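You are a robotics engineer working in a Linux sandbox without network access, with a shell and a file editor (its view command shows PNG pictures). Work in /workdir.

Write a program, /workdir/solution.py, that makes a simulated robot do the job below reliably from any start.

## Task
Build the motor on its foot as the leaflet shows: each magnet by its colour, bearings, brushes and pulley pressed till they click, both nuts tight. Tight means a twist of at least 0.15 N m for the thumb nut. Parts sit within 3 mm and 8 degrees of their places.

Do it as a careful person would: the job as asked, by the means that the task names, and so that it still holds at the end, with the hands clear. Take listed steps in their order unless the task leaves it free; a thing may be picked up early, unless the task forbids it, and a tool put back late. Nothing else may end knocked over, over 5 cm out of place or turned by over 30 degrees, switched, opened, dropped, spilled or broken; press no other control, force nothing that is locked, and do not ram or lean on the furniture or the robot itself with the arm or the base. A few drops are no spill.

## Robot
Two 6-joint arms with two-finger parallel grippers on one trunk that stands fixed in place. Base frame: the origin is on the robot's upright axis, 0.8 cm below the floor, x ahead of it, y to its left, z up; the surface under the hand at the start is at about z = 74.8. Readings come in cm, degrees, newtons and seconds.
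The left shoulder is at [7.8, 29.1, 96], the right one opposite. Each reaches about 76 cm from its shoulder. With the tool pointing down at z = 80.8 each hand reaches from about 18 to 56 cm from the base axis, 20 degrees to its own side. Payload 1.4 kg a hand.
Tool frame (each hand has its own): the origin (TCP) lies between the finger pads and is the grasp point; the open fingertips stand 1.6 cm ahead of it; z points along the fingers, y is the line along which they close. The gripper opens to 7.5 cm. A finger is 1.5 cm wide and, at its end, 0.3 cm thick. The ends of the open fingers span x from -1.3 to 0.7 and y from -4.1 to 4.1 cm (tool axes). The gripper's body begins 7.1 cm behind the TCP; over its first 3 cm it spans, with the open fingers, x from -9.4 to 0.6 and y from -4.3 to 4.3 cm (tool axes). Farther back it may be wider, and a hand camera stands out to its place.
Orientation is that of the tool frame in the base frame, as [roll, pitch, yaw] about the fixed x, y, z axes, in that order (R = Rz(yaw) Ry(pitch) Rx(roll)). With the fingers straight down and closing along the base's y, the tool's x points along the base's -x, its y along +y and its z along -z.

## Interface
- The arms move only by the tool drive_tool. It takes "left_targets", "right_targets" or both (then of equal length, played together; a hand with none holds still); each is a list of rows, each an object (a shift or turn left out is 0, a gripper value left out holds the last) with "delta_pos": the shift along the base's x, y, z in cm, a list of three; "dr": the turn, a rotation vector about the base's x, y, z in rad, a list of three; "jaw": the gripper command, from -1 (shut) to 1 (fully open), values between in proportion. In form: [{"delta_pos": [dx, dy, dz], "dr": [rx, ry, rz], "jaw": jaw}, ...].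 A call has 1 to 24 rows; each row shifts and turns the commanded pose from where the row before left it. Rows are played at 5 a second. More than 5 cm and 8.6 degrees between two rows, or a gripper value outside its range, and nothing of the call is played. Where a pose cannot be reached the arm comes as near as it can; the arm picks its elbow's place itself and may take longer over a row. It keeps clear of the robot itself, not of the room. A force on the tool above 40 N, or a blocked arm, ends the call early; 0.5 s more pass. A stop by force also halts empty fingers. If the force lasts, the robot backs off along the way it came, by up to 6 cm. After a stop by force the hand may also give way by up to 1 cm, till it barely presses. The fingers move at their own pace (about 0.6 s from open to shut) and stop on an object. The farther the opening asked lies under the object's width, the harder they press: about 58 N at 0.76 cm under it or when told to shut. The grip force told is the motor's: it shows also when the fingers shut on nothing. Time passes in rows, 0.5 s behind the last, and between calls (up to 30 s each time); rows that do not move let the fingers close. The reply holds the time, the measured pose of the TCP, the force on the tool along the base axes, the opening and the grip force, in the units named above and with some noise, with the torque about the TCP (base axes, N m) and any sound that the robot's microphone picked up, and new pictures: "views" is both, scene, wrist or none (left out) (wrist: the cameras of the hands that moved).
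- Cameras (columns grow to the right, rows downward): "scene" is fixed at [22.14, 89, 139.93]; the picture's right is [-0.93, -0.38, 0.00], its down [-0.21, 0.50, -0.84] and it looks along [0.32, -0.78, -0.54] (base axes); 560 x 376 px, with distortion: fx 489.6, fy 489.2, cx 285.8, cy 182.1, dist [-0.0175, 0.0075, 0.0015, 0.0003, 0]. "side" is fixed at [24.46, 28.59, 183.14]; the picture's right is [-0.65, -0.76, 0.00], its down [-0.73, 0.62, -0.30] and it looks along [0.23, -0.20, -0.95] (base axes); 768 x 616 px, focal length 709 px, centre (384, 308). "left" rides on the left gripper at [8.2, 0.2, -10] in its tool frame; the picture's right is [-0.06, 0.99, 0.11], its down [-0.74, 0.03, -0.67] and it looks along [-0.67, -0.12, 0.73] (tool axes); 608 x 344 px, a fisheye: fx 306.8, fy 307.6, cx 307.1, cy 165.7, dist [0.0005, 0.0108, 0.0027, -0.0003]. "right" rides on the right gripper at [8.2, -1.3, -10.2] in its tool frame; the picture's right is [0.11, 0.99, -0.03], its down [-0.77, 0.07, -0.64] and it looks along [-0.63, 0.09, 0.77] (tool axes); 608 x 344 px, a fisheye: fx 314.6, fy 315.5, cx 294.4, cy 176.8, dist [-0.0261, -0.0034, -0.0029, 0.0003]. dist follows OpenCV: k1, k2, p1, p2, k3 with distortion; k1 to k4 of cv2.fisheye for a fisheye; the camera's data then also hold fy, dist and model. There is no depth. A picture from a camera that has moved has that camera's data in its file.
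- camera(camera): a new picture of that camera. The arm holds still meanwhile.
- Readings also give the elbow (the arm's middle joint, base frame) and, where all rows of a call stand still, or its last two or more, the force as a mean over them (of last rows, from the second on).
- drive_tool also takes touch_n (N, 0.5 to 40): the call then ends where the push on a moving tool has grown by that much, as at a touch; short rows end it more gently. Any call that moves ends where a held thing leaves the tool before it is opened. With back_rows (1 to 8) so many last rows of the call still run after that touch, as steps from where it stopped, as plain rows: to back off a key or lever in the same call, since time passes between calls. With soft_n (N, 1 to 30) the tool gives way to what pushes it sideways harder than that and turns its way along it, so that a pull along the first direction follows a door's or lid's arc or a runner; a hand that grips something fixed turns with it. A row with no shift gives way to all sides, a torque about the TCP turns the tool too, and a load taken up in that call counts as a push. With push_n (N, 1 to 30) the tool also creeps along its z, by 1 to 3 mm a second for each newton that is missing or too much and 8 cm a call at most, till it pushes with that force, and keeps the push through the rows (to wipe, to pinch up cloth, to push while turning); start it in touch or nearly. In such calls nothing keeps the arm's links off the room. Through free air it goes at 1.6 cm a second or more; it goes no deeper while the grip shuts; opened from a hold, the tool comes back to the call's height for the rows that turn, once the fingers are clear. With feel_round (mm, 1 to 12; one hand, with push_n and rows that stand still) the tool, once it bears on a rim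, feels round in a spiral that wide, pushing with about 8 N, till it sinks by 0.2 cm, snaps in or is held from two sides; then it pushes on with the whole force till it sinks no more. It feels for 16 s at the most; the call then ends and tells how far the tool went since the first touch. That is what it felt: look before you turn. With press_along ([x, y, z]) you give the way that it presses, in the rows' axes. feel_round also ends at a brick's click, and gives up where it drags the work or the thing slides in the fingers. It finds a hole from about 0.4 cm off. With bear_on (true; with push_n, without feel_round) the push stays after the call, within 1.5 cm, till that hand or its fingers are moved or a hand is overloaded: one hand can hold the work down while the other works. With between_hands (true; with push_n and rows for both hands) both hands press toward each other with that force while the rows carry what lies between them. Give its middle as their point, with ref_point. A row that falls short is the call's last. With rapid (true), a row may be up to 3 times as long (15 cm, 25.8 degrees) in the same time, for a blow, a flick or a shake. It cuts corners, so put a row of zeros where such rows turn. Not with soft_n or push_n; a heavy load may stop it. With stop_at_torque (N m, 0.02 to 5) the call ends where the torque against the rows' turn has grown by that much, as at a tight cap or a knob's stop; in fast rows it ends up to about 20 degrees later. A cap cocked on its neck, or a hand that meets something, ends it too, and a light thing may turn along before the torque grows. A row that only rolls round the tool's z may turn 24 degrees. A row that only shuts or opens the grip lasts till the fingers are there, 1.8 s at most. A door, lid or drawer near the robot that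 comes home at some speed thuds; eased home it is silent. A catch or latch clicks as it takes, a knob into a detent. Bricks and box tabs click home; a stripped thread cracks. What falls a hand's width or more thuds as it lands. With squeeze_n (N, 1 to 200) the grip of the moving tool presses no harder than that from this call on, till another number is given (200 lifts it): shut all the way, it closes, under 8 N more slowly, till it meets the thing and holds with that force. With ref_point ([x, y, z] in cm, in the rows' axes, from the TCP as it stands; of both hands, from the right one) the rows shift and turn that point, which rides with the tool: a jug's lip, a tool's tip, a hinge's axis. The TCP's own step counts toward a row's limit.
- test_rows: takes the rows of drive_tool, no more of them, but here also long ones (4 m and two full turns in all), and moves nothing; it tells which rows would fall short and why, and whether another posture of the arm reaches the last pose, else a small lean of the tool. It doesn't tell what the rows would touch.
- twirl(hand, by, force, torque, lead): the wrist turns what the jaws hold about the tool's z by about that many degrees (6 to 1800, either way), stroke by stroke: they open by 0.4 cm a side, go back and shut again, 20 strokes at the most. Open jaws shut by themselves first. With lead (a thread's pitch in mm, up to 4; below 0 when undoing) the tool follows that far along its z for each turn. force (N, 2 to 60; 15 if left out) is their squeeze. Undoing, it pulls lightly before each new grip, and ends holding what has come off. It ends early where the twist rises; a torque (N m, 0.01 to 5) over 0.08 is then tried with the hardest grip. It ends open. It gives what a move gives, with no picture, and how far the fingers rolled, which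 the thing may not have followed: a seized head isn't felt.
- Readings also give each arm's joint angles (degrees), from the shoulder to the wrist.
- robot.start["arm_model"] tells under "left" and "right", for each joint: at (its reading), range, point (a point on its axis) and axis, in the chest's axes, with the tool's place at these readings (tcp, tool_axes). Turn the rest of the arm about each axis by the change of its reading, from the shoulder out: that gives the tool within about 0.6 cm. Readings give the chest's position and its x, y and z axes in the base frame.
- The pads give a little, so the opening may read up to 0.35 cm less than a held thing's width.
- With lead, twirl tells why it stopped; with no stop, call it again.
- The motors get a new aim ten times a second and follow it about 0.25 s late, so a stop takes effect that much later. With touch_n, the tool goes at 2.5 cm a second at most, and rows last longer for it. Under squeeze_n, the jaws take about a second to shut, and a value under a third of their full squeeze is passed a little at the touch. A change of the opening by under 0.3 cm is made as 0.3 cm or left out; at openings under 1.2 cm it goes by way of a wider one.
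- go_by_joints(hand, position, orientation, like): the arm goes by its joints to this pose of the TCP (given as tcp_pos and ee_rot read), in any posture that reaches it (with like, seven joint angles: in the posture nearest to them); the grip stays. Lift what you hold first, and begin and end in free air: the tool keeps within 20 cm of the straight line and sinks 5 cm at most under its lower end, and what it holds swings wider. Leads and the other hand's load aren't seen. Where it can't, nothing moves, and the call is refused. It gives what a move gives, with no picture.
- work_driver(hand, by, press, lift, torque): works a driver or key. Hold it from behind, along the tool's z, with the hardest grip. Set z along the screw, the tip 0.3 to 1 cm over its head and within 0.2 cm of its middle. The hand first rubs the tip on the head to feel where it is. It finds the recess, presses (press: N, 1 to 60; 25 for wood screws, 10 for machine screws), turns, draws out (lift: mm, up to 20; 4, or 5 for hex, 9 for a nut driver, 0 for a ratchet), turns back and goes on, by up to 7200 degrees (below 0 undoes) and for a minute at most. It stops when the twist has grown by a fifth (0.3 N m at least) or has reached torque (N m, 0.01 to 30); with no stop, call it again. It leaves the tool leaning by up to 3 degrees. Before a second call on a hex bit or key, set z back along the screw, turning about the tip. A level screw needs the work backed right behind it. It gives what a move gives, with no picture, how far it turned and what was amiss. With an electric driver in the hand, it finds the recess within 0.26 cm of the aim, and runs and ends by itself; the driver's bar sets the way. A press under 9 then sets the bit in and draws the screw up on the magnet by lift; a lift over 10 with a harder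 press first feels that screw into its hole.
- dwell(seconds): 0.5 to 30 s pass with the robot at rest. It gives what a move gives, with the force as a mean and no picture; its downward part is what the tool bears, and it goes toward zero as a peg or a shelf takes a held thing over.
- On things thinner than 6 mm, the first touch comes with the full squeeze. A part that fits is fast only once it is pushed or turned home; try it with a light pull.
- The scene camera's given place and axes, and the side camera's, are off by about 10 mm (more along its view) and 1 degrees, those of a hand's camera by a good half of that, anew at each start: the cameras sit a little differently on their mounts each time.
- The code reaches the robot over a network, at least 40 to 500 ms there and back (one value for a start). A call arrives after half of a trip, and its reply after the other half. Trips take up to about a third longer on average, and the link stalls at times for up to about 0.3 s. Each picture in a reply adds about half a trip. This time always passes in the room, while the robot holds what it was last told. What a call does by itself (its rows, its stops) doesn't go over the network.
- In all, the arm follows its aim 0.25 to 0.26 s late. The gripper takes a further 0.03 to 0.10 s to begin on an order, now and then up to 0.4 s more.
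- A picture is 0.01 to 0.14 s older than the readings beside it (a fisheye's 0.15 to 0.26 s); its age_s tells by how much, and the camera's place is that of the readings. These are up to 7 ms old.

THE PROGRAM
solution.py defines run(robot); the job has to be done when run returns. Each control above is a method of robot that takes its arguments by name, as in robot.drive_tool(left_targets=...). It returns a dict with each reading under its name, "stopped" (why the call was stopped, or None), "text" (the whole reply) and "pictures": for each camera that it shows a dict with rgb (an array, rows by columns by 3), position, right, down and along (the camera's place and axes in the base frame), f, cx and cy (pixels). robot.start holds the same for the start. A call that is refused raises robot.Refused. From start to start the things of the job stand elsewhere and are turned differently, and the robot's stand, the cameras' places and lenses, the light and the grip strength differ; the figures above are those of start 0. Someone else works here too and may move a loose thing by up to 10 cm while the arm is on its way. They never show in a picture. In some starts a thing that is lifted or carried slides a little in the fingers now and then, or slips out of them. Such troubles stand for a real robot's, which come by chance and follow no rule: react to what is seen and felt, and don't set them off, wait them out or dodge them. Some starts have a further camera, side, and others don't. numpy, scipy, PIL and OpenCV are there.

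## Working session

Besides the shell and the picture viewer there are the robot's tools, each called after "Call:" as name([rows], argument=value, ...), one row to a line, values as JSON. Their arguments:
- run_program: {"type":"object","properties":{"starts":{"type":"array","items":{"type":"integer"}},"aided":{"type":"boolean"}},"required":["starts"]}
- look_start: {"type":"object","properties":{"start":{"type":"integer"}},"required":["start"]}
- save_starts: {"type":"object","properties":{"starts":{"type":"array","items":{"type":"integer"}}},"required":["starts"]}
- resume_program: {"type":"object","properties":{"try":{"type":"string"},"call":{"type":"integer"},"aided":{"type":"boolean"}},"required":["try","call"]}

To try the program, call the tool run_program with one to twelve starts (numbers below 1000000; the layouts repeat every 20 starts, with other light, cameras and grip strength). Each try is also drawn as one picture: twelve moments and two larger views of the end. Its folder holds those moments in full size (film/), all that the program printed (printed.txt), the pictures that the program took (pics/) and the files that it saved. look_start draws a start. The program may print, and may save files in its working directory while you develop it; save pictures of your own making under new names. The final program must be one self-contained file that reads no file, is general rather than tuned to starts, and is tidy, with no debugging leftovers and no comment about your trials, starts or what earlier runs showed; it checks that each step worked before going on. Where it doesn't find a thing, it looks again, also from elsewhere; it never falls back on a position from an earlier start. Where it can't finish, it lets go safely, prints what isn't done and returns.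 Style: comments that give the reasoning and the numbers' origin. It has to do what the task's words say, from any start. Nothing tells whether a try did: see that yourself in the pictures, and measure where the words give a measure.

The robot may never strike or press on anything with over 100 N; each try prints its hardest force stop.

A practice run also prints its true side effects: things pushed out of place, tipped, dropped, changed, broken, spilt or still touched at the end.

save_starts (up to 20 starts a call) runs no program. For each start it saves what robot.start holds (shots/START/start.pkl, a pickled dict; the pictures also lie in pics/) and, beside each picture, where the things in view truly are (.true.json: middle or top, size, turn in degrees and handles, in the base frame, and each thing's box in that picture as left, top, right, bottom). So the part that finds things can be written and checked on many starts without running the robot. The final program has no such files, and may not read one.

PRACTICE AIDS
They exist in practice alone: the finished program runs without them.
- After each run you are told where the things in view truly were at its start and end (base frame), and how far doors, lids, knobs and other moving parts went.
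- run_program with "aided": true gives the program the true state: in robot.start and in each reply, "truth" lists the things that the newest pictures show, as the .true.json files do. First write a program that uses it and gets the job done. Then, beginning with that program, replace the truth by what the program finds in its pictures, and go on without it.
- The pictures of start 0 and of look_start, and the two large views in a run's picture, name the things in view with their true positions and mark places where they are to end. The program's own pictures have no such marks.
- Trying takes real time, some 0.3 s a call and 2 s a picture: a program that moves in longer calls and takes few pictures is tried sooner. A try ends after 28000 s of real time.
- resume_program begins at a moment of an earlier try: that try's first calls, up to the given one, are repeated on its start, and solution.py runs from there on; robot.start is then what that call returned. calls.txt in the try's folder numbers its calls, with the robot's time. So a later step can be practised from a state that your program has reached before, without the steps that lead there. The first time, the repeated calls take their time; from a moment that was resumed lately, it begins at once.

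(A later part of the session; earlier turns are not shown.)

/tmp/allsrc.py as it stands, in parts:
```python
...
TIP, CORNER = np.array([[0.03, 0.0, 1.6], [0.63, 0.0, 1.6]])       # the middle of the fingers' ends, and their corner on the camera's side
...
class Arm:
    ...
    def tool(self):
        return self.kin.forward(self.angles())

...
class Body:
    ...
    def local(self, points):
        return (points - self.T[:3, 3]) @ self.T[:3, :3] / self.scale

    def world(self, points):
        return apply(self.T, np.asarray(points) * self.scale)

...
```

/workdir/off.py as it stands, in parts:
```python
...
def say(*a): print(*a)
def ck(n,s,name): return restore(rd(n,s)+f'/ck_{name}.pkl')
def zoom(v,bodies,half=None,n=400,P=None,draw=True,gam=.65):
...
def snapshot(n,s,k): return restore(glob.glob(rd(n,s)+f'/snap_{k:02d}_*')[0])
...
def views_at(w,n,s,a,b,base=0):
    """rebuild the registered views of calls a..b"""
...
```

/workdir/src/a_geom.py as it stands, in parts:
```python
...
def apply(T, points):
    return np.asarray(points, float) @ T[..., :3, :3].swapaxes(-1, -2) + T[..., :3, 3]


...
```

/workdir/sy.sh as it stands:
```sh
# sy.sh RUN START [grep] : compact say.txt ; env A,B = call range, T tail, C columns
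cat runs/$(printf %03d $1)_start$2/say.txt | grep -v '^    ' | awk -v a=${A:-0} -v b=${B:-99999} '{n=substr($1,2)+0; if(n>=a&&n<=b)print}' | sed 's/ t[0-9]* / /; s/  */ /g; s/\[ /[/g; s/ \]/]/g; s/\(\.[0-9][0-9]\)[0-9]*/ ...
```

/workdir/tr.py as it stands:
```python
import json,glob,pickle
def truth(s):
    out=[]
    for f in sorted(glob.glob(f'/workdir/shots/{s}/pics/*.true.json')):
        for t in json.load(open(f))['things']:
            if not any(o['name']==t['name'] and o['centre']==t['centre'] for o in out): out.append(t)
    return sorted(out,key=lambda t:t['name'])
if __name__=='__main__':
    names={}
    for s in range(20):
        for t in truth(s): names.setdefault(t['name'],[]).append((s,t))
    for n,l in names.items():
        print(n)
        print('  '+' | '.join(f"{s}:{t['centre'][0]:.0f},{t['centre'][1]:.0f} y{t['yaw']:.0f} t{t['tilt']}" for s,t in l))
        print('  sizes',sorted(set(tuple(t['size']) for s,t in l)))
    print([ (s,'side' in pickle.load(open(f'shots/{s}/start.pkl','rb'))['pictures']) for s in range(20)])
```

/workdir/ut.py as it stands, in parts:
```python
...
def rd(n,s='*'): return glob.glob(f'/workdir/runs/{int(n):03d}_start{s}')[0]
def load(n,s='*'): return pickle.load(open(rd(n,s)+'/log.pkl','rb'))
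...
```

Call:
run_program(starts=[60,61,62,63,64,65,66,68,69], aided=true)

```text
start 60: the program ran to its end; ended at 2288 s after 969 calls; force stops 0; side effects: none; picture: runs/036_start60/film.png
truly, at the start (base frame, cm): motor foot middle [56.0, 5.6, 79.5], turned -121.0 degrees; copper armature middle [43.8, -2.1, 80.2], turned 1.0 degrees; brass spacer middle [51.8, -12.3, 75.2], turned -32.0 degrees; steel motor can middle [57.6, 37.4, 77.9], turned -99.0 degrees; end shield middle [34.4, 6.6, 75.5], turned -11.0 degrees; cooling fan middle [68.2, 47.6, 75.8], turned 114.0 degrees; ball bearing middle [47.2, -9.5, 75.2], turned -47.0 degrees; red magnet middle [37.0, 17.5, 77.0], turned -90.0 degrees; blue magnet middle [66.6, 17.4, 75.6], turned 10.0 degrees; ball bearing middle [47.1, -19.1, 75.2], turned -102.0 degrees; yellow carbon brush middle [67.9, -7.0, 75.2], turned 21.0 degrees; yellow carbon brush middle [59.2, -24.3, 75.2], turned 62.0 degrees; thumb nut middle [52.2, -20.5, 75.5], turned -167.0 degrees; thumb nut middle [41.8, -18.5, 75.5], turned 65.0 degrees; black pulley middle [30.8, 21.4, 75.5], turned -92.0 degrees
truly, at the end (base frame, cm): 
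Trouble: the shield isn't where it was.
practice drop bearing
Trouble: the bearing slipped out.
practice drop shield
Trouble: the shield slipped out.
Trouble: no shield is found.
Trouble: the shield isn't where it was.
Trouble: no shield is found.
Trouble: no shield is found.
GAVE UP the shield
clicks 3 []

start 61: the program ran to its end; ended at 3319 s after 1830 calls; force stops 0; side effects: none; picture: runs/036_start61/film.png
truly, at the start (base frame, cm): motor foot middle [54.9, -9.0, 78.1], turned -102.0 degrees; copper armature middle [38.0, -29.0, 78.8], turned -38.0 degrees; brass spacer middle [35.5, -38.9, 73.7], turned -147.0 degrees; steel motor can middle [43.1, -5.1, 76.4], turned -51.0 degrees; end shield middle [64.3, 6.6, 73.9], turned -54.0 degrees; cooling fan middle [59.6, 25.0, 74.3], turned -93.0 degrees; ball bearing middle [37.8, -13.1, 73.7], turned -141.0 degrees; red magnet middle [63.9, -9.7, 74.0], turned -59.0 degrees; blue magnet middle [42.0, -41.0, 74.0], turned -70.0 degrees; ball bearing middle [49.4, -32.6, 73.7], turned 49.0 degrees; yellow carbon brush middle [61.3, -23.8, 74.3], turned -130.0 degrees; yellow carbon brush middle [59.7, -32.9, 75.5], turned 80.0 degrees; thumb nut middle [34.3, -35.0, 73.9], turned 80.0 degrees; thumb nut middle [39.2, 4.9, 73.9], turned 130.0 degrees; black pulley middle [50.8, 9.6, 74.0], turned -120.0 degrees; parts block middle [60.6, -27.9, 74.5], turned -100.0 degrees
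truly, at the end (base frame, cm): motor foot middle [35.1, -3.8, 78.1], turned -175.0 degrees; copper armature middle [35.1, -3.8, 80.6], turned -78.0 degrees; brass spacer middle [35.1, -3.8, 80.6], turned -89.0 degrees; steel motor can middle [35.1, -3.8, 78.0], turned -51.0 degrees; end shield middle [35.1, -3.8, 81.8], turned -176.0 degrees; cooling fan middle [35.1, -3.8, 83.7], turned 84.0 degrees; ball bearing middle [35.1, -3.8, 75.4], turned -117.0 degrees; red magnet middle [35.0, -2.1, 77.1], turned -174.0 degrees; blue magnet middle [35.3, -5.5, 77.1], turned -175.0 degrees; ball bearing middle [35.1, -3.8, 82.3], turned 51.0 degrees; yellow carbon brush middle [35.2, -5.7, 81.7], turned -175.0 degrees; yellow carbon brush middle [34.9, -1.8, 81.7], turned -176.0 degrees; thumb nut middle [39.0, -3.5, 82.6], turned -93.0 degrees; thumb nut middle [31.2, -4.1, 82.6], turned -148.0 degrees; black pulley middle [35.1, -3.8, 85.5], turned -144.0 degrees; parts block middle [60.6, -28.0, 74.5], turned -99.0 degrees
practice drop red magnet
Trouble: the red magnet slipped out.
Trouble: the red magnet isn't where it was.
practice drop fan
Trouble: the fan slipped out.
Trouble: the fan didn't stay where it was set down.
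clicks 7 []

start 62: the program ran to its end; ended at 1168 s after 501 calls; force stops 0; side effects: none; picture: runs/036_start62/film.png
truly, at the start (base frame, cm): motor foot middle [53.7, -6.0, 79.5], turned -179.0 degrees; copper armature middle [40.4, -13.0, 80.2], turned 43.0 degrees; brass spacer middle [61.8, 38.8, 75.1], turned -130.0 degrees; steel motor can middle [50.1, 29.9, 77.8], turned -7.0 degrees; end shield middle [37.4, 12.6, 75.4], turned -119.0 degrees; cooling fan middle [57.0, -36.5, 75.7], turned 17.0 degrees; ball bearing middle [44.5, -20.9, 75.1], turned -28.0 degrees; red magnet middle [54.4, 5.4, 76.9], turned -69.0 degrees; blue magnet middle [45.7, 18.8, 75.5], turned -139.0 degrees; ball bearing middle [30.7, -30.2, 75.1], turned 3.0 degrees; yellow carbon brush middle [61.1, -23.5, 77.0], turned 129.0 degrees; yellow carbon brush middle [63.8, -26.7, 77.0], turned -44.0 degrees; thumb nut middle [42.1, -4.2, 75.4], turned -98.0 degrees; thumb nut middle [62.6, -39.7, 75.4], turned 180.0 degrees; black pulley middle [43.8, 34.2, 75.4], turned 142.0 degrees; scrap tray middle [50.7, 63.9, 76.0], turned -83.0 degrees
truly, at the end (base frame, cm): motor foot middle [35.3, 5.7, 79.5], turned 178.0 degrees; copper armature middle [40.3, -13.0, 80.2], turned 43.0 degrees; brass spacer middle [61.8, 38.8, 75.1], turned -130.0 degrees; steel motor can middle [50.1, 29.9, 77.8], turned -7.0 degrees; end shield middle [37.5, 26.0, 75.4], turned 120.0 degrees; cooling fan middle [57.0, -36.5, 75.7], turned 17.0 degrees; ball bearing middle [35.3, 5.7, 76.9], turned -12.0 degrees; red magnet middle [35.4, 7.4, 78.6], turned 179.0 degrees; blue magnet middle [47.1, 18.0, 75.5], turned 86.0 degrees; ball bearing middle [30.7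, -30.2, 75.1], turned 3.0 degrees; yellow carbon brush middle [61.1, -23.5, 77.0], turned 129.0 degrees; yellow carbon brush middle [63.8, -26.7, 77.0], turned -44.0 degrees; thumb nut middle [41.2, -36.2, 75.4], turned -159.0 degrees; thumb nut middle [62.6, -39.7, 75.4], turned 180.0 degrees; black pulley middle [43.8, 34.2, 75.4], turned 142.0 degrees; scrap tray middle [50.7, 63.9, 76.0], turned -83.0 degrees
Trouble: the blue magnet didn't stay where it was set down.
Trouble: the blue magnet isn't where it was.
practice drop blue magnet
Trouble: the blue magnet slipped out.
Trouble: the blue magnet slipped out.
Trouble: the blue magnet can't be set down as it is held.
GAVE UP the blue magnet
clicks 2 []

start 63: the program ran to its end; ended at 3984 s after 2330 calls; force stops 0; side effects: none; picture: runs/036_start63/film.png
truly, at the start (base frame, cm): motor foot middle [55.5, 13.9, 78.1], turned 25.0 degrees; copper armature middle [33.5, 7.1, 78.8], turned -161.0 degrees; brass spacer middle [29.7, -10.0, 73.7], turned -18.0 degrees; steel motor can middle [54.4, 27.1, 76.4], turned 11.0 degrees; end shield middle [59.4, 39.5, 74.0], turned 115.0 degrees; cooling fan middle [28.9, 21.4, 74.3], turned 28.0 degrees; ball bearing middle [48.3, 1.3, 73.7], turned -177.0 degrees; red magnet middle [39.5, 54.6, 74.1], turned -147.0 degrees; blue magnet middle [47.9, 35.1, 74.1], turned 89.0 degrees; ball bearing middle [39.1, 1.2, 73.7], turned 139.0 degrees; yellow carbon brush middle [43.6, 5.7, 73.7], turned 41.0 degrees; yellow carbon brush middle [70.6, -3.0, 75.6], turned 109.0 degrees; thumb nut middle [41.9, 29.1, 74.0], turned 87.0 degrees; thumb nut middle [57.6, -5.5, 74.0], turned -80.0 degrees; black pulley middle [40.5, 35.3,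 74.0], turned -28.0 degrees
truly, at the end (base frame, cm): motor foot middle [35.5, 1.3, 78.1], turned 4.0 degrees; copper armature middle [35.5, 1.3, 80.6], turned 131.0 degrees; brass spacer middle [35.5, 1.3, 80.6], turned -52.0 degrees; steel motor can middle [35.4, 1.3, 78.0], turned 43.0 degrees; end shield middle [35.5, 1.3, 81.8], turned 4.0 degrees; cooling fan middle [35.5, 1.4, 83.7], turned 63.0 degrees; ball bearing middle [35.5, 1.3, 75.4], turned 155.0 degrees; blue magnet middle [35.4, 3.0, 77.1], turned 5.0 degrees; ball bearing middle [35.5, 1.3, 82.3], turned 47.0 degrees; yellow carbon brush middle [35.6, -0.7, 81.8], turned -177.0 degrees; yellow carbon brush middle [35.4, 3.3, 81.8], turned -176.0 degrees; thumb nut middle [31.6, 1.0, 82.6], turned 98.0 degrees; thumb nut middle [39.4, 1.6, 82.6], turned 140.0 degrees; black pulley middle [35.5, 1.3, 85.4], turned -149.0 degrees
practice drop armature
Trouble: dropped.
Trouble: the bearing isn't where it was.
practice drop pulley
Trouble: the pulley slipped out.
Trouble: the pulley doesn't click.
Trouble: the pulley doesn't click.
Trouble: the pulley doesn't click.
Trouble: the right arm finds no free way.
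GAVE UP the pulley
clicks 6 []

start 64: the program ran to its end; ended at 2325 s after 966 calls; force stops 0; side effects: none; picture: runs/036_start64/film.png
truly, at the start (base frame, cm): motor foot middle [52.2, 15.8, 79.1], turned -85.0 degrees; copper armature middle [49.4, 3.0, 79.8], turned -55.0 degrees; brass spacer middle [32.4, -14.0, 74.6], turned 146.0 degrees; steel motor can middle [57.6, 38.3, 77.4], turned 117.0 degrees; end shield middle [61.7, 27.4, 74.9], turned -114.0 degrees; cooling fan middle [36.5, 39.9, 75.2], turned -42.0 degrees; ball bearing middle [35.0, 0.8, 74.6], turned -107.0 degrees; red magnet middle [47.5, -15.5, 75.0], turned 43.0 degrees; blue magnet middle [43.3, 33.3, 75.0], turned 100.0 degrees; ball bearing middle [47.9, -9.5, 74.6], turned -115.0 degrees; yellow carbon brush middle [62.6, 10.8, 74.6], turned 75.0 degrees; yellow carbon brush middle [60.7, -11.9, 76.5], turned 106.0 degrees; thumb nut middle [34.7, -6.2, 74.9], turned 67.0 degrees; thumb nut middle [45.4, 50.8, 74.9], turned 44.0 degrees; black pulley middle [38.9, 13.4, 74.9], turned 160.0 degrees; parts block middle [59.0, -7.1, 75.4], turned -71.0 degrees
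truly, at the end (base frame, cm): motor foot middle [34.4, 5.6, 79.1], turned -2.0 degrees; copper armature middle [49.4, 3.0, 79.8], turned -55.0 degrees; brass spacer middle [32.4, -14.0, 74.6], turned 146.0 degrees; steel motor can middle [57.6, 38.3, 77.4], turned 117.0 degrees; end shield middle [61.7, 27.4, 74.9], turned -114.0 degrees; cooling fan middle [36.5, 39.9, 75.2], turned -42.0 degrees; ball bearing middle [39.2, 26.3, 74.6], turned 14.0 degrees; red magnet middle [34.4, 3.9, 78.1], turned -1.0 degrees; blue magnet middle [47.2, 20.8, 75.8], turned -44.0 degrees; ball bearing middle [34.4, 5.6, 76.4], turned -66.0 degrees; yellow carbon brush middle [62.6, 10.8, 74.6], turned 75.0 degrees; yellow carbon brush middle [60.7, -11.9, 76.5], turned 106.0 degrees; thumb nut middle [34.7, -6.2, 74.9], turned 67.0 degrees; thumb nut middle [45.4, 50.8, 74.9], turned 44.0 degrees; black pulley middle [47.4, 21.0, 74.9], turned -137.0 degrees
Trouble: the foot slipped out.
Trouble: the foot slipped out.
Trouble: the blue magnet isn't where it was.
Trouble: no blue magnet is found.
Trouble: no blue magnet is found.
Trouble: no blue magnet is found.
Trouble: the blue magnet isn't where it was.
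GAVE UP the blue magnet
clicks 2 []

start 65: the program ran to its end; ended at 3645 s after 1985 calls; force stops 0; side effects: none; picture: runs/036_start65/film.png
truly, at the start (base frame, cm): motor foot middle [57.8, -8.1, 78.2], turned -93.0 degrees; copper armature middle [64.2, 2.3, 78.8], turned 172.0 degrees; brass spacer middle [45.9, -7.4, 74.1], turned -150.0 degrees; steel motor can middle [51.2, 18.9, 76.6], turned 160.0 degrees; end shield middle [36.5, 10.0, 74.3], turned -24.0 degrees; cooling fan middle [40.2, -4.7, 74.7], turned 163.0 degrees; ball bearing middle [47.5, -11.7, 74.1], turned -97.0 degrees; red magnet middle [69.1, 11.3, 74.4], turned -85.0 degrees; blue magnet middle [58.3, 38.4, 74.4], turned 65.0 degrees; ball bearing middle [50.1, -17.8, 74.1], turned 143.0 degrees; yellow carbon brush middle [65.0, -20.7, 74.1], turned -56.0 degrees; yellow carbon brush middle [68.7, -26.3, 74.1], turned 73.0 degrees; thumb nut middle [52.6, 29.2, 74.3], turned -46.0 degrees; thumb nut middle [51.9, -39.8, 74.3], turned -62.0 degrees; black pulley middle [54.8, -35.2, 74.4], turned -80.0 degrees; parts block middle [53.8, -23.3, 74.9], turned -138.0 degrees
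truly, at the end (base frame, cm): motor foot middle [35.3, -0.1, 78.2], turned 179.0 degrees; copper armature middle [35.3, -0.1, 80.5], turned -104.0 degrees; brass spacer middle [35.4, -0.1, 80.6], turned 149.0 degrees; steel motor can middle [35.3, -0.1, 78.1], turned 73.0 degrees; end shield middle [35.3, -0.1, 81.6], turned -1.0 degrees; cooling fan middle [41.4, -35.3, 74.7], turned 133.0 degrees; ball bearing middle [35.3, -0.1, 82.2], turned -76.0 degrees; red magnet middle [35.4, 1.5, 77.3], turned 180.0 degrees; blue magnet middle [35.3, -1.7, 77.3], turned 178.0 degrees; ball bearing middle [35.3, -0.1, 75.7], turned -143.0 degrees; yellow carbon brush middle [41.6, -20.6, 74.1], turned 12.0 degrees; yellow carbon brush middle [68.7, -26.3, 74.1], turned 73.0 degrees; thumb nut middle [52.6, 29.2, 74.3], turned -46.0 degrees; thumb nut middle [51.9, -39.8, 74.3], turned -62.0 degrees; black pulley middle [54.8, -35.2, 74.4], turned -80.0 degrees; parts block middle [53.8, -23.3, 74.9], turned -138.0 degrees
Trouble: the bearing doesn't go in.
Trouble: the red magnet slipped out.
Trouble: the blue magnet slipped out.
Trouble: the blue magnet slipped out.
Trouble: the blue magnet slipped out.
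practice drop can
Trouble: the can slipped out.
practice drop brush
Trouble: the brush slipped out.
Trouble: no hand can get at the brush.
Trouble: no hand can get at the brush.
Trouble: the brush doesn't click.
Trouble: the brush isn't where it was.
GAVE UP the first brush
clicks 4 []

start 66: the program ran to its end; ended at 2562 s after 1218 calls; force stops 0; side effects: none; picture: runs/036_start66/film.png
truly, at the start (base frame, cm): motor foot middle [50.8, 13.2, 78.0], turned -122.0 degrees; copper armature middle [66.9, 5.4, 78.7], turned 155.0 degrees; brass spacer middle [54.2, 29.8, 73.5], turned 173.0 degrees; steel motor can middle [65.0, 15.2, 76.3], turned 98.0 degrees; end shield middle [54.3, 45.3, 73.8], turned -133.0 degrees; cooling fan middle [33.8, 35.7, 74.1], turned -73.0 degrees; ball bearing middle [38.7, 4.2, 73.5], turned 58.0 degrees; red magnet middle [45.4, 27.5, 73.9], turned -107.0 degrees; blue magnet middle [60.1, 31.2, 73.9], turned -129.0 degrees; ball bearing middle [27.1, -0.2, 73.5], turned 63.0 degrees; yellow carbon brush middle [65.6, -11.2, 73.5], turned -22.0 degrees; yellow carbon brush middle [63.6, -19.4, 73.5], turned 126.0 degrees; thumb nut middle [54.0, -25.1, 73.8], turned 58.0 degrees; thumb nut middle [57.4, -30.1, 73.8], turned -13.0 degrees; black pulley middle [29.8, 45.0, 73.9], turned 160.0 degrees
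truly, at the end (base frame, cm): motor foot middle [37.1, -0.5, 78.0], turned 176.0 degrees; copper armature middle [36.6, -0.6, 80.5], turned -91.0 degrees; brass spacer middle [36.7, -0.6, 80.6], turned 65.0 degrees; steel motor can middle [36.6, -0.6, 78.2], turned 43.0 degrees; end shield middle [41.6, 15.7, 76.1], turned -179.0 degrees; cooling fan middle [33.8, 35.7, 74.1], turned -73.0 degrees; ball bearing middle [47.3, 35.8, 73.5], turned 120.0 degrees; red magnet middle [37.1, 1.2, 77.2], turned 172.0 degrees; blue magnet middle [36.8, -2.2, 77.1], turned 178.0 degrees; ball bearing middle [37.1, -0.5, 75.3], turned -34.0 degrees; yellow carbon brush middle [65.6, -11.2, 73.5], turned -22.0 degrees; yellow carbon brush middle [63.6, -19.4, 73.5], turned 126.0 degrees; thumb nut middle [54.0, -25.1, 73.8], turned 58.0 degrees; thumb nut middle [57.4, -30.1, 73.8], turned -13.0 degrees; black pulley middle [29.8, 45.0, 73.9], turned 160.0 degrees
Trouble: the red magnet isn't where it was.
Trouble: the blue magnet didn't stay where it was set down.
practice drop shield
Trouble: the shield slipped out.
Trouble: the shield didn't stay where it was set down.
Trouble: no shield is found.
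Trouble: no shield is found.
Trouble: no shield is found.
GAVE UP the shield
clicks 1 []

start 68: the program ran to its end; ended at 4037 s after 2283 calls; force stops 0; side effects: none; picture: runs/036_start68/film.png
truly, at the start (base frame, cm): motor foot middle [56.9, -5.8, 79.5], turned -126.0 degrees; copper armature middle [45.3, -15.1, 80.2], turned 80.0 degrees; brass spacer middle [53.3, 8.7, 75.1], turned -103.0 degrees; steel motor can middle [40.8, 31.7, 77.8], turned -108.0 degrees; end shield middle [45.1, 14.8, 75.3], turned -83.0 degrees; cooling fan middle [52.3, -40.3, 75.7], turned -138.0 degrees; ball bearing middle [52.0, -20.2, 75.1], turned -180.0 degrees; red magnet middle [60.8, 36.4, 75.4], turned 126.0 degrees; blue magnet middle [59.3, 24.5, 75.4], turned 37.0 degrees; ball bearing middle [32.3, -14.7, 75.1], turned -75.0 degrees; yellow carbon brush middle [55.0, -33.0, 75.1], turned -138.0 degrees; yellow carbon brush middle [66.9, -34.8, 75.1], turned 140.0 degrees; thumb nut middle [50.5, -27.1, 75.3], turned 113.0 degrees; thumb nut middle [64.2, 7.5, 75.3], turned 138.0 degrees; black pulley middle [40.9, 3.9, 75.4], turned 54.0 degrees
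truly, at the end (base frame, cm): motor foot middle [35.4, 0.1, 79.5], turned -180.0 degrees; copper armature middle [35.4, 0.1, 82.0], turned 66.0 degrees; brass spacer middle [35.4, 0.1, 82.1], turned -132.0 degrees; steel motor can middle [35.4, 0.1, 79.4], turned -115.0 degrees; end shield middle [35.4, 0.2, 83.2], turned 0.0 degrees; cooling fan middle [35.4, 0.1, 85.2], turned -5.0 degrees; ball bearing middle [35.4, 0.2, 83.8], turned 154.0 degrees; red magnet middle [35.4, 1.8, 78.5], turned 179.0 degrees; blue magnet middle [35.4, -1.6, 78.5], turned -179.0 degrees; ball bearing middle [35.4, 0.1, 76.8], turned -96.0 degrees; yellow carbon brush middle [35.4, -1.8, 83.2], turned 180.0 degrees; yellow carbon brush middle [35.4, 2.1, 83.2], turned 0.0 degrees; thumb nut middle [31.5, 0.1, 84.0], turned 50.0 degrees; thumb nut middle [39.4, 0.1, 84.0], turned 24.0 degrees; black pulley middle [35.4, 0.1, 87.0], turned 44.0 degrees; parts block middle [63.3, -22.9, 75.9], turned -86.0 degrees
Trouble: the red magnet slipped out.
Trouble: the blue magnet slipped out.
Trouble: the blue magnet slipped out.
practice drop can
Trouble: the can slipped out.
practice drop nut
Trouble: the nut slipped out.
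clicks 7 []

start 69: the program ran to its end; ended at 2735 s after 1505 calls; force stops 0; side effects: none; picture: runs/036_start69/film.png
truly, at the start (base frame, cm): motor foot middle [57.9, -2.9, 79.4], turned -100.0 degrees; copper armature middle [37.4, -7.2, 80.0], turned 142.0 degrees; brass spacer middle [49.2, -2.0, 75.3], turned 154.0 degrees; steel motor can middle [62.1, 23.7, 77.8], turned -85.0 degrees; end shield middle [57.8, 11.6, 75.5], turned 100.0 degrees; cooling fan middle [30.7, 15.3, 75.9], turned -73.0 degrees; ball bearing middle [48.0, -16.7, 75.3], turned 92.0 degrees; red magnet middle [47.0, 6.8, 75.6], turned -148.0 degrees; blue magnet middle [67.0, 6.5, 75.6], turned 111.0 degrees; ball bearing middle [42.4, -23.0, 75.3], turned 51.0 degrees; yellow carbon brush middle [57.5, -23.0, 75.3], turned -110.0 degrees; yellow carbon brush middle [70.5, -19.0, 75.3], turned -34.0 degrees; thumb nut middle [46.6, -32.6, 75.5], turned 143.0 degrees; thumb nut middle [51.2, -31.3, 75.5], turned 46.0 degrees; black pulley middle [50.6, 19.4, 75.6], turned -134.0 degrees; parts block middle [64.0, -20.5, 76.1], turned -86.0 degrees
truly, at the end (base frame, cm): motor foot middle [33.2, 5.9, 79.4], turned -20.0 degrees; copper armature middle [33.2, 5.9, 81.7], turned 71.0 degrees; brass spacer middle [33.3, 5.9, 81.8], turned -48.0 degrees; steel motor can middle [33.3, 5.8, 79.3], turned -112.0 degrees; end shield middle [33.2, 5.9, 82.9], turned 159.0 degrees; cooling fan middle [37.7, 19.6, 75.9], turned -13.0 degrees; ball bearing middle [33.2, 5.9, 83.4], turned -101.0 degrees; red magnet middle [32.7, 4.3, 78.5], turned -20.0 degrees; blue magnet middle [33.8, 7.4, 78.5], turned -19.0 degrees; ball bearing middle [33.2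, 5.9, 76.9], turned -8.0 degrees; yellow carbon brush middle [57.5, -23.0, 75.3], turned -110.0 degrees; yellow carbon brush middle [70.5, -19.0, 75.3], turned -34.0 degrees; thumb nut middle [46.6, -32.6, 75.5], turned 143.0 degrees; thumb nut middle [51.2, -31.3, 75.5], turned 46.0 degrees; black pulley middle [50.6, 19.4, 75.6], turned -134.0 degrees; parts block middle [64.0, -20.5, 76.1], turned -86.0 degrees
Trouble: the arms are in each other's way.
Trouble: the bearing doesn't go in.
practice drop spacer
Trouble: the spacer slipped out.
practice drop bearing
Trouble: the bearing slipped out.
Trouble: the bearing doesn't click.
Trouble: the fingers missed the bearing.
Trouble: no bearing is found.
Trouble: no bearing is found.
GAVE UP the upper bearing
clicks 3 []
```

```bash
cd /workdir && for s in 62 65 68; do echo S$s; sh sy.sh 36 $s 'magnet|width|left the tool|hold change' >/dev/null; T=4000 C=140 sh sy.sh 36 $s | grep -B4 "FAILURE the .* magnet slipped" | grep -v "refit\|^--" | sed 's/ <.*//; s/the held thing left.*//' | head -18; done
```

```text
S62
#384 pick blue magnet right lean 18 open 4.9 [.02 .02 -.05 .02] sup .57
#393 width 4.26 4.31 skew -0 moved [. .01 -.01 .01] sup .53
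#399 DROP blue magnet [-2.77 -1.1 .]
#401 FAILURE the blue magnet slipped out ['fit_magnet', 'bring', 'play']
#429 pick blue magnet left lean 50 open 4.9 [-. -.02 .06 .01] sup .63
#446 width 4.28 4.31 skew -1 moved [.05 .3 .23 .02] sup .61
#449 TEXT ['stopped in row 6 (left hand): 
#449 FAILURE the blue magnet slipped out ['fit_magnet', 'bring', 'bring', 'fetch', 'set_down', 'go', 'follow', 'play']
S65
#440 pick red magnet left lean 26 open 4.7 [-.01 -. .01 .01] sup .51
#457 width 3.94 4.07 skew 0 moved [-.01 .02 .03 .02] sup .46
#458 TEXT ['stopped in row 7 (left hand): 
#458 FAILURE the red magnet slipped out ['fit_magnet', 'bring', 'bring', 'fetch', 'lift', 'slide', 'glide', 'follow', 'play']
#551 pick blue magnet left lean 46 open 5.9 [. -1.39 .32 -.15] sup .43
#562 width 3.83 4.07 skew 0 moved [-.02 -.04 -.06 -.19] sup .50
#565 TEXT ['stopped in row 4 (left hand): 
#565 FAILURE the blue magnet slipped out ['fit_magnet', 'bring', 'bring', 'fetch', 'set_down', 'go', 'follow', 'play']
#755 pick blue magnet left lean -2 open 5.9 [.01 -.02 -.04 -.] sup .45
#773 width 3.94 4.07 skew 1 moved [-.01 .07 -.01 -.01] sup .43
#775 TEXT ['stopped in row 1 (left hand): 
#775 FAILURE the blue magnet slipped out ['fit_magnet', 'bring', 'bring', 'go', 'follow', 'play']
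#960 pick blue magnet left lean -3 open 5.9 [-. -.04 -.05 -.] sup .46
#971 width 3.94 4.07 skew 0 moved [-.01 .13 -.02 -.] sup .47
#973 TEXT ['stopped in row 7 (left hand): 
#973 FAILURE the blue magnet slipped out ['fit_magnet', 'bring', 'bring', 'go', 'follow', 'play']
S68
#210 pick red magnet left lean 24 open 4.9 [-.01 -.02 -.03 .01] sup .49
#220 width 4.29 4.34 skew -0 moved [-. .06 .01 .02] sup .45
#221 TEXT ['stopped in row 8 (left hand): 
#221 FAILURE the red magnet slipped out ['fit_magnet', 'bring', 'bring', 'fetch', 'lift', 'slide', 'glide', 'follow', 'play']
#504 pick blue magnet left lean 44 open 6.1 [.02 .01 -.02 .04] sup .63
#512 width 4.24 4.34 skew 0 moved [-.01 .01 .05 .08] sup .62
#517 TEXT ['stopped in row 11 (left hand): 
#517 FAILURE the blue magnet slipped out ['fit_magnet', 'bring', 'bring', 'fetch', 'set_down', 'go', 'follow', 'play']
#545 pick blue magnet left lean 45 open 6.1 [-. .07 .07 .05] sup .58
#560 width 4.24 4.34 skew 0 moved [-. -.04 -.03 .07] sup .53
#563 TEXT ['stopped in row 17 (left hand): 
#563 FAILURE the blue magnet slipped out ['fit_magnet', 'bring', 'bring', 'fetch', 'set_down', 'go', 'follow', 'play']
```

```bash
cd /workdir && T=4000 C=170 sh sy.sh 36 64 'FAIL|drag|rests|LOOK|found .|review|=====|pick (foot|blue|pulley)|motor at|TEXT' | sed 's/ <foot.*//; s/the held thing left.*//' | head -40
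```

```text
#0 ===== 0 finding the parts
#43 found block[59. -7.5]1/.72
#43 found shiel[62. 26.9]1/.76 blue [43.7 32.9]0/.75 nut[46. 50.4]1/.74 pulle[39.2 13.1]1/.72 red m[47.5 -15.8]0/.70 nut[34.8 -6.4]1/.70 fan[37. 39.6]1/.69 beari[35.1 .6]
#43 ===== 1 placing the foot
#43 drag 5.6 [38.85 11.56] [35.5 3.] 0 w 3.6 ['bearing', 'pulley'] 19s
#72 rests [. .04 .04 -.01] sup .51 <ring [39.2 26.3] y14 t0 [74.2 75.0]> <ring [47.9 -9.5] y-115 t0 [74.2 75.0]>
#75 pick pulley left lean 21 open 4.3 [-.01 . -.01 -.] sup .59
#106 rests [-.01 -.04 .08 -.01] sup .58 <lley [49.3 30.5] y-139 t0 [74.2 75.7]>
#109 pick foot left lean 16 open 4.8 [-. .01 .03 .] sup .48
#129 TEXT ['stopped in row 12 (left hand): 
#129 FAILURE the foot slipped out ['place_foot', 'glide', 'follow', 'play']
#142 motor at [36.83 9.92] -35 sup .55 size 1.02 .99
#142 drag 1.9 [36.09 6.08] [35.5 3.] -0 w 3.6 [] 2s
#147 pick foot left lean 16 open 4.8 [-. . .02 .] sup .43
#160 TEXT ['stopped in row 24 (left hand): 
#160 FAILURE the foot slipped out ['place_foot', 'glide', 'follow', 'play']
#173 motor at [35.78 7.15] -22 sup .55 size 1.01 .99
#173 drag 1.6 [35.63 4.84] [35.5 3.] -0 w 3.6 [] 3s
#178 pick foot left lean 14 open 4.8 [-. -.01 .01 .01] sup .45
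#189 dragged [-4.5 10.7 5.3] [4.39 1.95 -1.51 -.9 2.42 .16]
#190 dragged [-6.7 16. 8.8] [7.83 4.37 -1.23 -1.15 1.98 .4]
#202 motor at [34.65 5.41] -3 sup .51 size 1.01 1.00
#202 ===== 2 the lower bearing
#294 TEXT ['heard: snap'] ['heard']
#296 ===== 3 the red magnet
#332 rests [-. .01 .2 .01] sup .58 <gnet [39.3 18.4] y-180 t180 [74.2 78.7]>
#388 rests [. -.01 -.02 .01] sup .47 <gnet [39.4 18.2] y-62 t180 [74.2 78.7]>
#412 rests [-. .09 -.13 .01] sup .54 <gnet [38.9 18.0] y0 t90 [74.2 75.8]>
#437 rests [.01 .07 -.06 .] sup .45 <gnet [39.3 18.3] y150 t90 [74.2 75.8]>
#463 rests [-.01 .12 -. .01] sup .40 <gnet [47.3 20.3] y-180 t90 [74.2 75.8]>
#488 rests [. -.03 .18 .01] sup .51 <gnet [39.1 18.2] y1 t0 [74.2 78.7]>
#552 TEXT ['heard: snap'] ['heard']
#556 ===== 4 the blue magnet
#560 pick blue magnet left lean 40 open 6.2 [. .03 -.01 .03] sup .61
#646 rests [.03 .14 -.06 -.02] sup .24 <gnet [48.1 20.3] y36 t108 [74.2 77.1]>
#648 pick blue magnet left lean 17 open 6.3 [-.19 .35 .04 .05] sup .41
#667 rests [.18 .14 .09 .06] sup .34 <gnet [47.2 20.8] y-44 t98 [74.7 76.9]>
#670 pick blue magnet left lean 42 open 6.2 [-. .83 1.09 .08] sup .30
#670 FAILURE the blue magnet isn't where it was ['fit_magnet', 'bring', 'bring', 'fetch', 'pinch']
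#682 motor at [34.66 5.41] -3 sup .54 size 1.01 1.00
```

```bash
cd /workdir && export OMP_NUM_THREADS=1; for p in 60:shield 66:shield 63:pulley 65:brush 69:bearing; do s=${p%:*}; k=${p#*:}; a=$(grep "DROP $k" runs/036_start$s/say.txt | tail -1 | cut -d' ' -f1 | tr -d '#'); echo "S$s drop $a"; A=$a T=4000 C=170 sh sy.sh 36 $s 'FAIL|perched|found .|heard|press|CHECK' | sed "s/ <foot.*//; s/\['fit.*//" | head -9; done; cat > t_.py <<'E'
from off import *
rows=[]
for s,k,c in ((60,'shield','07'),(66,'shield','07'),(63,'pulley','15'),(65,'brush','09'),(69,'bearing','08')):
    a=int([l for l in open(rd(36,s)+'/say.txt') if 'DROP '+k in l][-1].split()[0][1:])
    w=ck(36,s,c);V=views_at(w,36,s,a,a+16)
    P=w.motor[0].world([0,0,7])
    rows.append(np.vstack([zoom(v,w.motor,half=8,n=240,P=P,draw=False) for v in V[:3]]))
cv2.imwrite('/tmp/a.png',np.hstack(rows))
E
python3 t_.py | head
```

```text
S60 drop 693
#695 FAILURE the shield slipped out 
#714 perched shield .07 (array([20.65, -11.08, 76.83]), array([.15, .81, -.57])) <ield [18.8 -14.8] y-75 t152 [73.8 79.1]>
#764 perched shield .04 (array([44.17, -8.2 , 90.88]), array([-.75, .18, -.64])) <ield [18.8 -14.8] y-75 t152 [73.8 79.1]>
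#764 FAILURE no shield is found 
#826 perched shield .31 (array([45.92, -15.17, 87.75]), array([.66, .03, .75])) <ield [18.8 -14.8] y-75 t152 [73.8 79.1]>
#829 FAILURE the shield isn't where it was 
#897 perched shield .28 (array([37.48, -12.63, 88.23]), array([-.59, .21, .78])) <ield [18.8 -14.8] y-75 t152 [73.8 79.1]>
#897 FAILURE no shield is found 
#961 perched shield .09 (array([37.62, 9.53, 90.11]), array([-.23, -.97, .07])) <ield [18.8 -14.8] y-75 t152 [73.8 79.1]>
S66 drop 876
#878 FAILURE the shield slipped out 
#898 perched shield .11 (array([47.79, 10.72, 88.68]), array([-.95, -.15, .27])) <ield [40.8 33.6] y32 t151 [72.0 78.6]>
#939 found shiel[42.7 32.9]-1/.58
#962 FAILURE the shield didn't stay where it was set down 
#1036 perched shield .13 (array([51.88, -4.4 , 87.15]), array([-.78, .11, -.62])) <ield [41.6 15.7] y-179 t90 [72.7 79.5]>
#1048 TEXT ['heard: pop'] ['heard']
#1049 TEXT ['heard: pop'] ['heard']
#1086 FAILURE no shield is found 
#1148 perched shield .02 (array([49.09, -9.65, 87.66]), array([.7 , .09, .7])) <ield [41.6 15.7] y-179 t90 [72.7 79.5]>
S63 drop 1749
#1750 TEXT ['heard: thud'] ['heard']
#1751 FAILURE the pulley slipped out 
#1772 perched pulley .07 (array([41.51, -7.69, 84.09]), array([.65, .64, .41])) <lley [57.6 -13.7] y-64 t90 [73.3 75.7]>
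#1812 found pulle[57.7 -13.9]0/.54
#1914 press 29 [-1.3 -.5 25.6] [-.12 .17 -.52]
#1938 press 32 [-3.3 3. 27.6] [-.08 .06 -.72]
#1958 press 32 [1.2 -1.7 29.7] [-.09 .06 -.48]
#1991 press 32 [-1.1 .4 27.6] [-.12 .11 -.46]
#1993 FAILURE the pulley doesn't click 
S65 drop 1675
#1677 FAILURE the brush slipped out 
#1698 found brush[34.1 -4.1]0/.42
#1698 FAILURE no hand can get at the brush 
#1716 perched brush .26 (array([33.47, -3.29, 74.57]), array([-.02, -.45, .9])) <rush [33.9 -3.6] y158 t90 [74.9 76.0]> <rush [68.7 -26.3] y73 t90 [73.7 74.5]>
#1776 found brush[34.2 -4.1]0/.51
#1776 FAILURE no hand can get at the brush 
#1796 found brush[33.1 -4.]1/.38
#1877 press 26 [-1.3 .2 22.9] [-.39 .02 -.57]
#1903 press 32 [-.6 -.2 27.8] [-.49 .18 -1.09]
S69 drop 1196
#1198 FAILURE the bearing slipped out 
#1217 found beari[38.8 11.3]1/.61
#1293 press 32 [-.4 -.2 29.9] [-.13 .09 -.29]
#1313 press 32 [-2.2 .1 29.] [-.13 .02 -.27]
#1333 press 32 [-.9 -.2 29.5] [-.12 .1 -.28]
#1335 FAILURE the bearing doesn't click 
#1363 FAILURE the fingers missed the bearing 
#1385 perched bearing .04 (array([27.66, -3.05, 81.52]), array([.93, -.08, .35])) <ring [33.2 5.9] y-101 t180 [83.0 83.8]> <ring [33.2 5.9] y-8 t0 [76.5 77.3]>
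#1435 perched bearing .10 (array([31.93, 2.53, 89.21]), array([-.92, -.09, -.38])) <ring [33.2 5.9] y-101 t180 [83.0 83.8]> <ring [33.2 5.9] y-8 t0 [76.5 77.3]>
```

View /tmp/a.png

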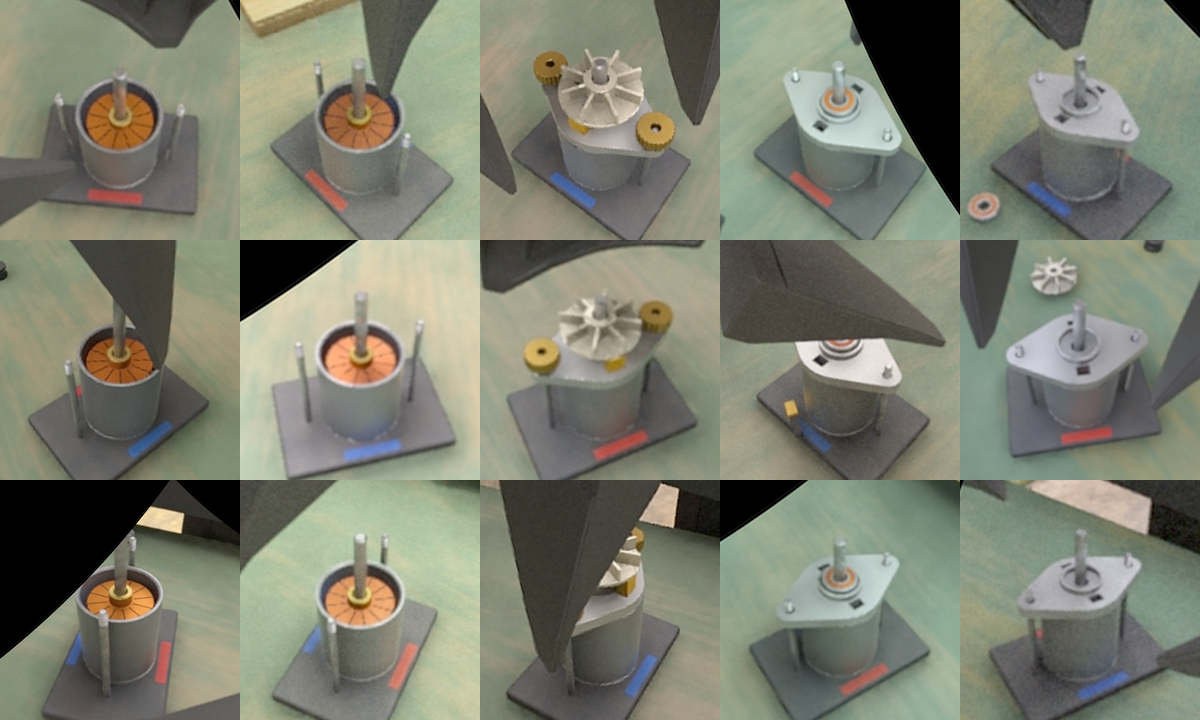

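```bash
cd /workdir; grep "<lley" runs/036_start63/say.txt | tail -1 | grep -o "<lley[^>]*>"; A=1036 B=1100 C=200 sh sy.sh 36 66 | sed 's/ <ture.*//' | head; echo; A=100 B=420 T=400 C=150 sh sy.sh 36 69 'TEXT|FAIL|drag|motor at|enter|aimed|=====' | sed 's/ <foot.*//' | head -24;  cat > t_.py <<'E'
from off import *
L=load(36,66)
for j in range(1045,1052):
    nm,k,o=L[j]
    if nm=='drive_tool':
        s='left' if 'left_targets' in k else 'right'
        print(j,s,len(k[s+'_targets']),o[s+'_tcp_pos'],o[s+'_joint angles'],o[s+'_contact_force'])
    else: print(j,nm,k)
E
python3 t_.py | head
```

```text
<lley [35.5 1.3] y-149 t180 [84.7 86.1]>
#1036 found
#1036 found
#1036 perched shield .13 (array([51.88, -4.4 , 87.15]), array([-.78, .11, -.62])) <ield [41.6 15.7] y-179 t90 [72.7 79.5]>
#1036 drag 2.3 [36.93 .38] [35.5 .] -165 w .5 [] 4s
#1041 pick foot left lean 10 open 1.7 [-. -.1 .01 -.] sup .54
#1044 refit [.01 .01 .01] err [-.02 -.04 .01] [-.02 -.04 .01]
#1046 width .43 .49 skew -0 moved [.01 . -.03 .] sup .54
#1047 dragged [14.4 -6. -2.3] [.37 -5.21 .04 3.23 .38 -.09]
#1048 TEXT ['heard: pop'] ['heard']
#1048 dragged [15.5 -5.7 -.3] [-1.69 -8.83 1.39 2.3 -1.16 .7]

#194 dragged [10.1 3.1 -1.6] [3. -3.07 -1.46 2.16 .83 .73]
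#195 dragged [11.3 4.5 -1.6] [3.76 -4.81 -1.47 .76 .51 .93]
#206 motor at [36.61 6.16] -32 sup .45 size .94 .99
#206 drag 2.8 [34.88 6.07] [33.5 6.] -15 w 3.3 [] 2s
#224 dragged [8.1 -2.4 -5.] [-.28 -2.34 .06 1.27 -.09 .05]
#225 dragged [7.8 -4.4 -5.2] [-.56 -1.99 .74 -.11 .04 .04]
#238 motor at [33.5 6.1] -19 sup .48 size .93 .99
#238 ===== 2 the lower bearing
#239 TEXT ['right hand out of reach, approached as far as the arm can: row 4 (row 4: the arm would meet the other arm; short by .6 cm and 3.0 degrees)
#239 FAILURE the arms are in each other's way ['fit_lower_bearing', 'bring', 'bring', 'fetch', 'pinch', 'go', 'follow', 'play']
#250 motor at [33.49 6.12] -19 sup .48 size .93 1.00
#285 aimed 1.1 [-.02 -.02 .] h .57 [-2.04 -3.05 .07]
#287 enter (0, 0) at [-.09 -.1 -.]
#289 enter (0, 0) at [-.1 -.08 -.01]
#308 aimed 1.4 [. .05 .] h .49 [-.18 .16 .02]
#310 enter (0, 0) at [-.03 .05 .06]
#312 enter (0, 0) at [-.05 .05 .07]
#324 aimed 1.1 [-.03 .02 .] h .56 [.51 -.66 .02]
#326 enter (.09, 0) at [.22 -.01 .16]
#328 enter (.09, 0) at [.21 -.02 .17]
#345 aimed 1.4 [-.05 . .] h .68 [-.28 -.9 .02]
#347 enter (-.09, 0) at [-.1 .04 .1]
#349 enter (-.09, 0) at [-.2 -.01 .12]
#374 aimed 1.4 [.03 -. .] h .43 [-.14 .17 .02]
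1045 left 3 [42.19, 1.18, 80.33] [36.6, 51.4, 0.0, 70.1, 51.8, 94.6, 41.4] [-1.1, 1.1, -0.1]
1046 camera {'camera': 'left'}
1047 left 13 [41.68, 1.27, 80.58] [38.0, 46.1, 0.0, 79.2, 45.0, 99.3, 50.2] [14.4, -6.0, -2.3]
1048 left 15 [40.25, 0.05, 81.49] [40.7, 41.1, 0.0, 86.2, 39.6, 100.8, 54.0] [15.5, -5.7, -0.3]
1049 left 6 [40.56, 0.04, 81.4] [40.5, 41.2, 0.0, 86.3, 38.9, 101.1, 54.4] [0.5, 0.0, -1.5]
1050 left 8 [40.53, 0.34, 84.14] [40.4, 39.1, 0.0, 83.1, 44.9, 101.4, 54.4] [0.2, 0.2, -3.9]
1051 left 7 [40.39, 0.53, 86.77] [40.3, 37.3, 0.0, 79.8, 50.5, 101.4, 54.4] [-0.7, 0.7, -4.8]
```

```bash
cd /workdir && export OMP_NUM_THREADS=1; A=250 B=330 T=400 C=110 sh sy.sh 36 69 'pick|refit|width|hold' | head -8; echo;  T=4000 C=110 sh sy.sh 36 65 | awk '/===== 2/{f=1} f' | grep -E 'pick|refit|width|hold|enter|FAIL' | head -16; cat > t_.py <<'E'
from off import *
rows=[]
for s in (69,65):
    r=[]
    for k in (1,3):
        w=snapshot(36,s,k);arm=[a for a in w.arms if a.held][0];b=arm.held
        print(s,k,'tips over bottom',[round(float(b.local(apply(arm.tool(),p))[2]*b.scale),2) for p in (TIP,CORNER)],w.motor[0].local(b.T[:3,3]))
        r+=[zoom(v,[b]+w.motor,half=2.5,n=290,draw=(k==1)) for v in w.views[:2]]
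    rows.append(np.hstack(r))
cv2.imwrite('/tmp/a.png',np.vstack(rows))
E
python3 t_.py | head
```

```text
#253 pick bearing right lean 3 open 4.0 [-.01 -.01 . -.02] sup .55
#263 refit [-.01 -.01 -.02] err [.26 -.09 .07] [-.04 -.01 .07]
#265 width 2.12 2.22 skew 0 moved [. -.05 -.03 .02] sup .48
#276 weight .1 hold change [-.07 -4.05 -.02 -.07 . -.04] sup .37 89 [.64 .86 .69 .21 .13 .28]
#292 weight .1 hold change [-.46 -.82 -.01 .07 -. -.1] sup .31 91 [.68 1.05 .69 .19 .11 .26]
#294 weight .1 hold change [-.57 -.24 -.03 .08 -. -.11] sup .32 120 [.62 .99 .69 .16 .1 .2]
#296 weight .1 hold change [-.63 .31 -.01 .08 -. -.09] sup .31 145 [.59 .98 .69 .15 .09 .17]
#315 weight .1 hold change [-.23 -.14 .03 -. .01 .04] sup .39 99 [.6 .77 .69 .18 .13 .26]

#139 pick bearing right lean 5 open 4.0 [-.02 -.01 .03 -.] sup .47
#144 refit [-.02 -.02 .] err [.26 .15 .07] [-.02 -.04 .05]
#146 width 2.07 2.24 skew -0 moved [-.01 .03 .06 .01] sup .46
#154 weight .1 hold change [.16 1.77 -.03 -.02 .04 -.04] sup .34 88 [.63 .9 .69 .18 .12 .22]
#161 enter (0, 0) at [-.03 -. -.01]
#163 enter (0, 0) at [-.14 .02 -.01]
#166 weight .1 hold change [-.01 -2.79 -.04 .04 .01 -.07] sup .47 93 [.6 .73 .69 .18 .11 .21]
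#190 enter (0, 0) at [.01 .02 .03]
#192 enter (0, 0) at [-.18 -.02 .03]
#195 weight .1 hold change [.13 -2.94 .02 .06 -. -.11] sup .43 106 [.58 .72 .69 .16 .1 .21]
#208 enter (.09, 0) at [.2 .09 .23]
#210 enter (.09, 0) at [.2 .09 .24]
#213 weight .1 hold change [-.01 -.92 .01 -. .02 -.] sup .46 108 [.57 .66 .69 .16 .1 .22]
#233 enter (-.09, 0) at [-.09 .03 .1]
#235 enter (-.09, 0) at [-.25 .05 .11]
#238 weight .1 hold change [-.15 -1.06 -.03 -.09 -.01 .14] sup .45 106 [.58 .69 .69 .16 .1 .23]Traceback (most recent call last):
  File "/workdir/t_.py", line 6, in <module>
    w=snapshot(36,s,k);arm=[a for a in w.arms if a.held][0];b=arm.held
                                       ^^^^^^
AttributeError: 'tuple' object has no attribute 'arms'
```

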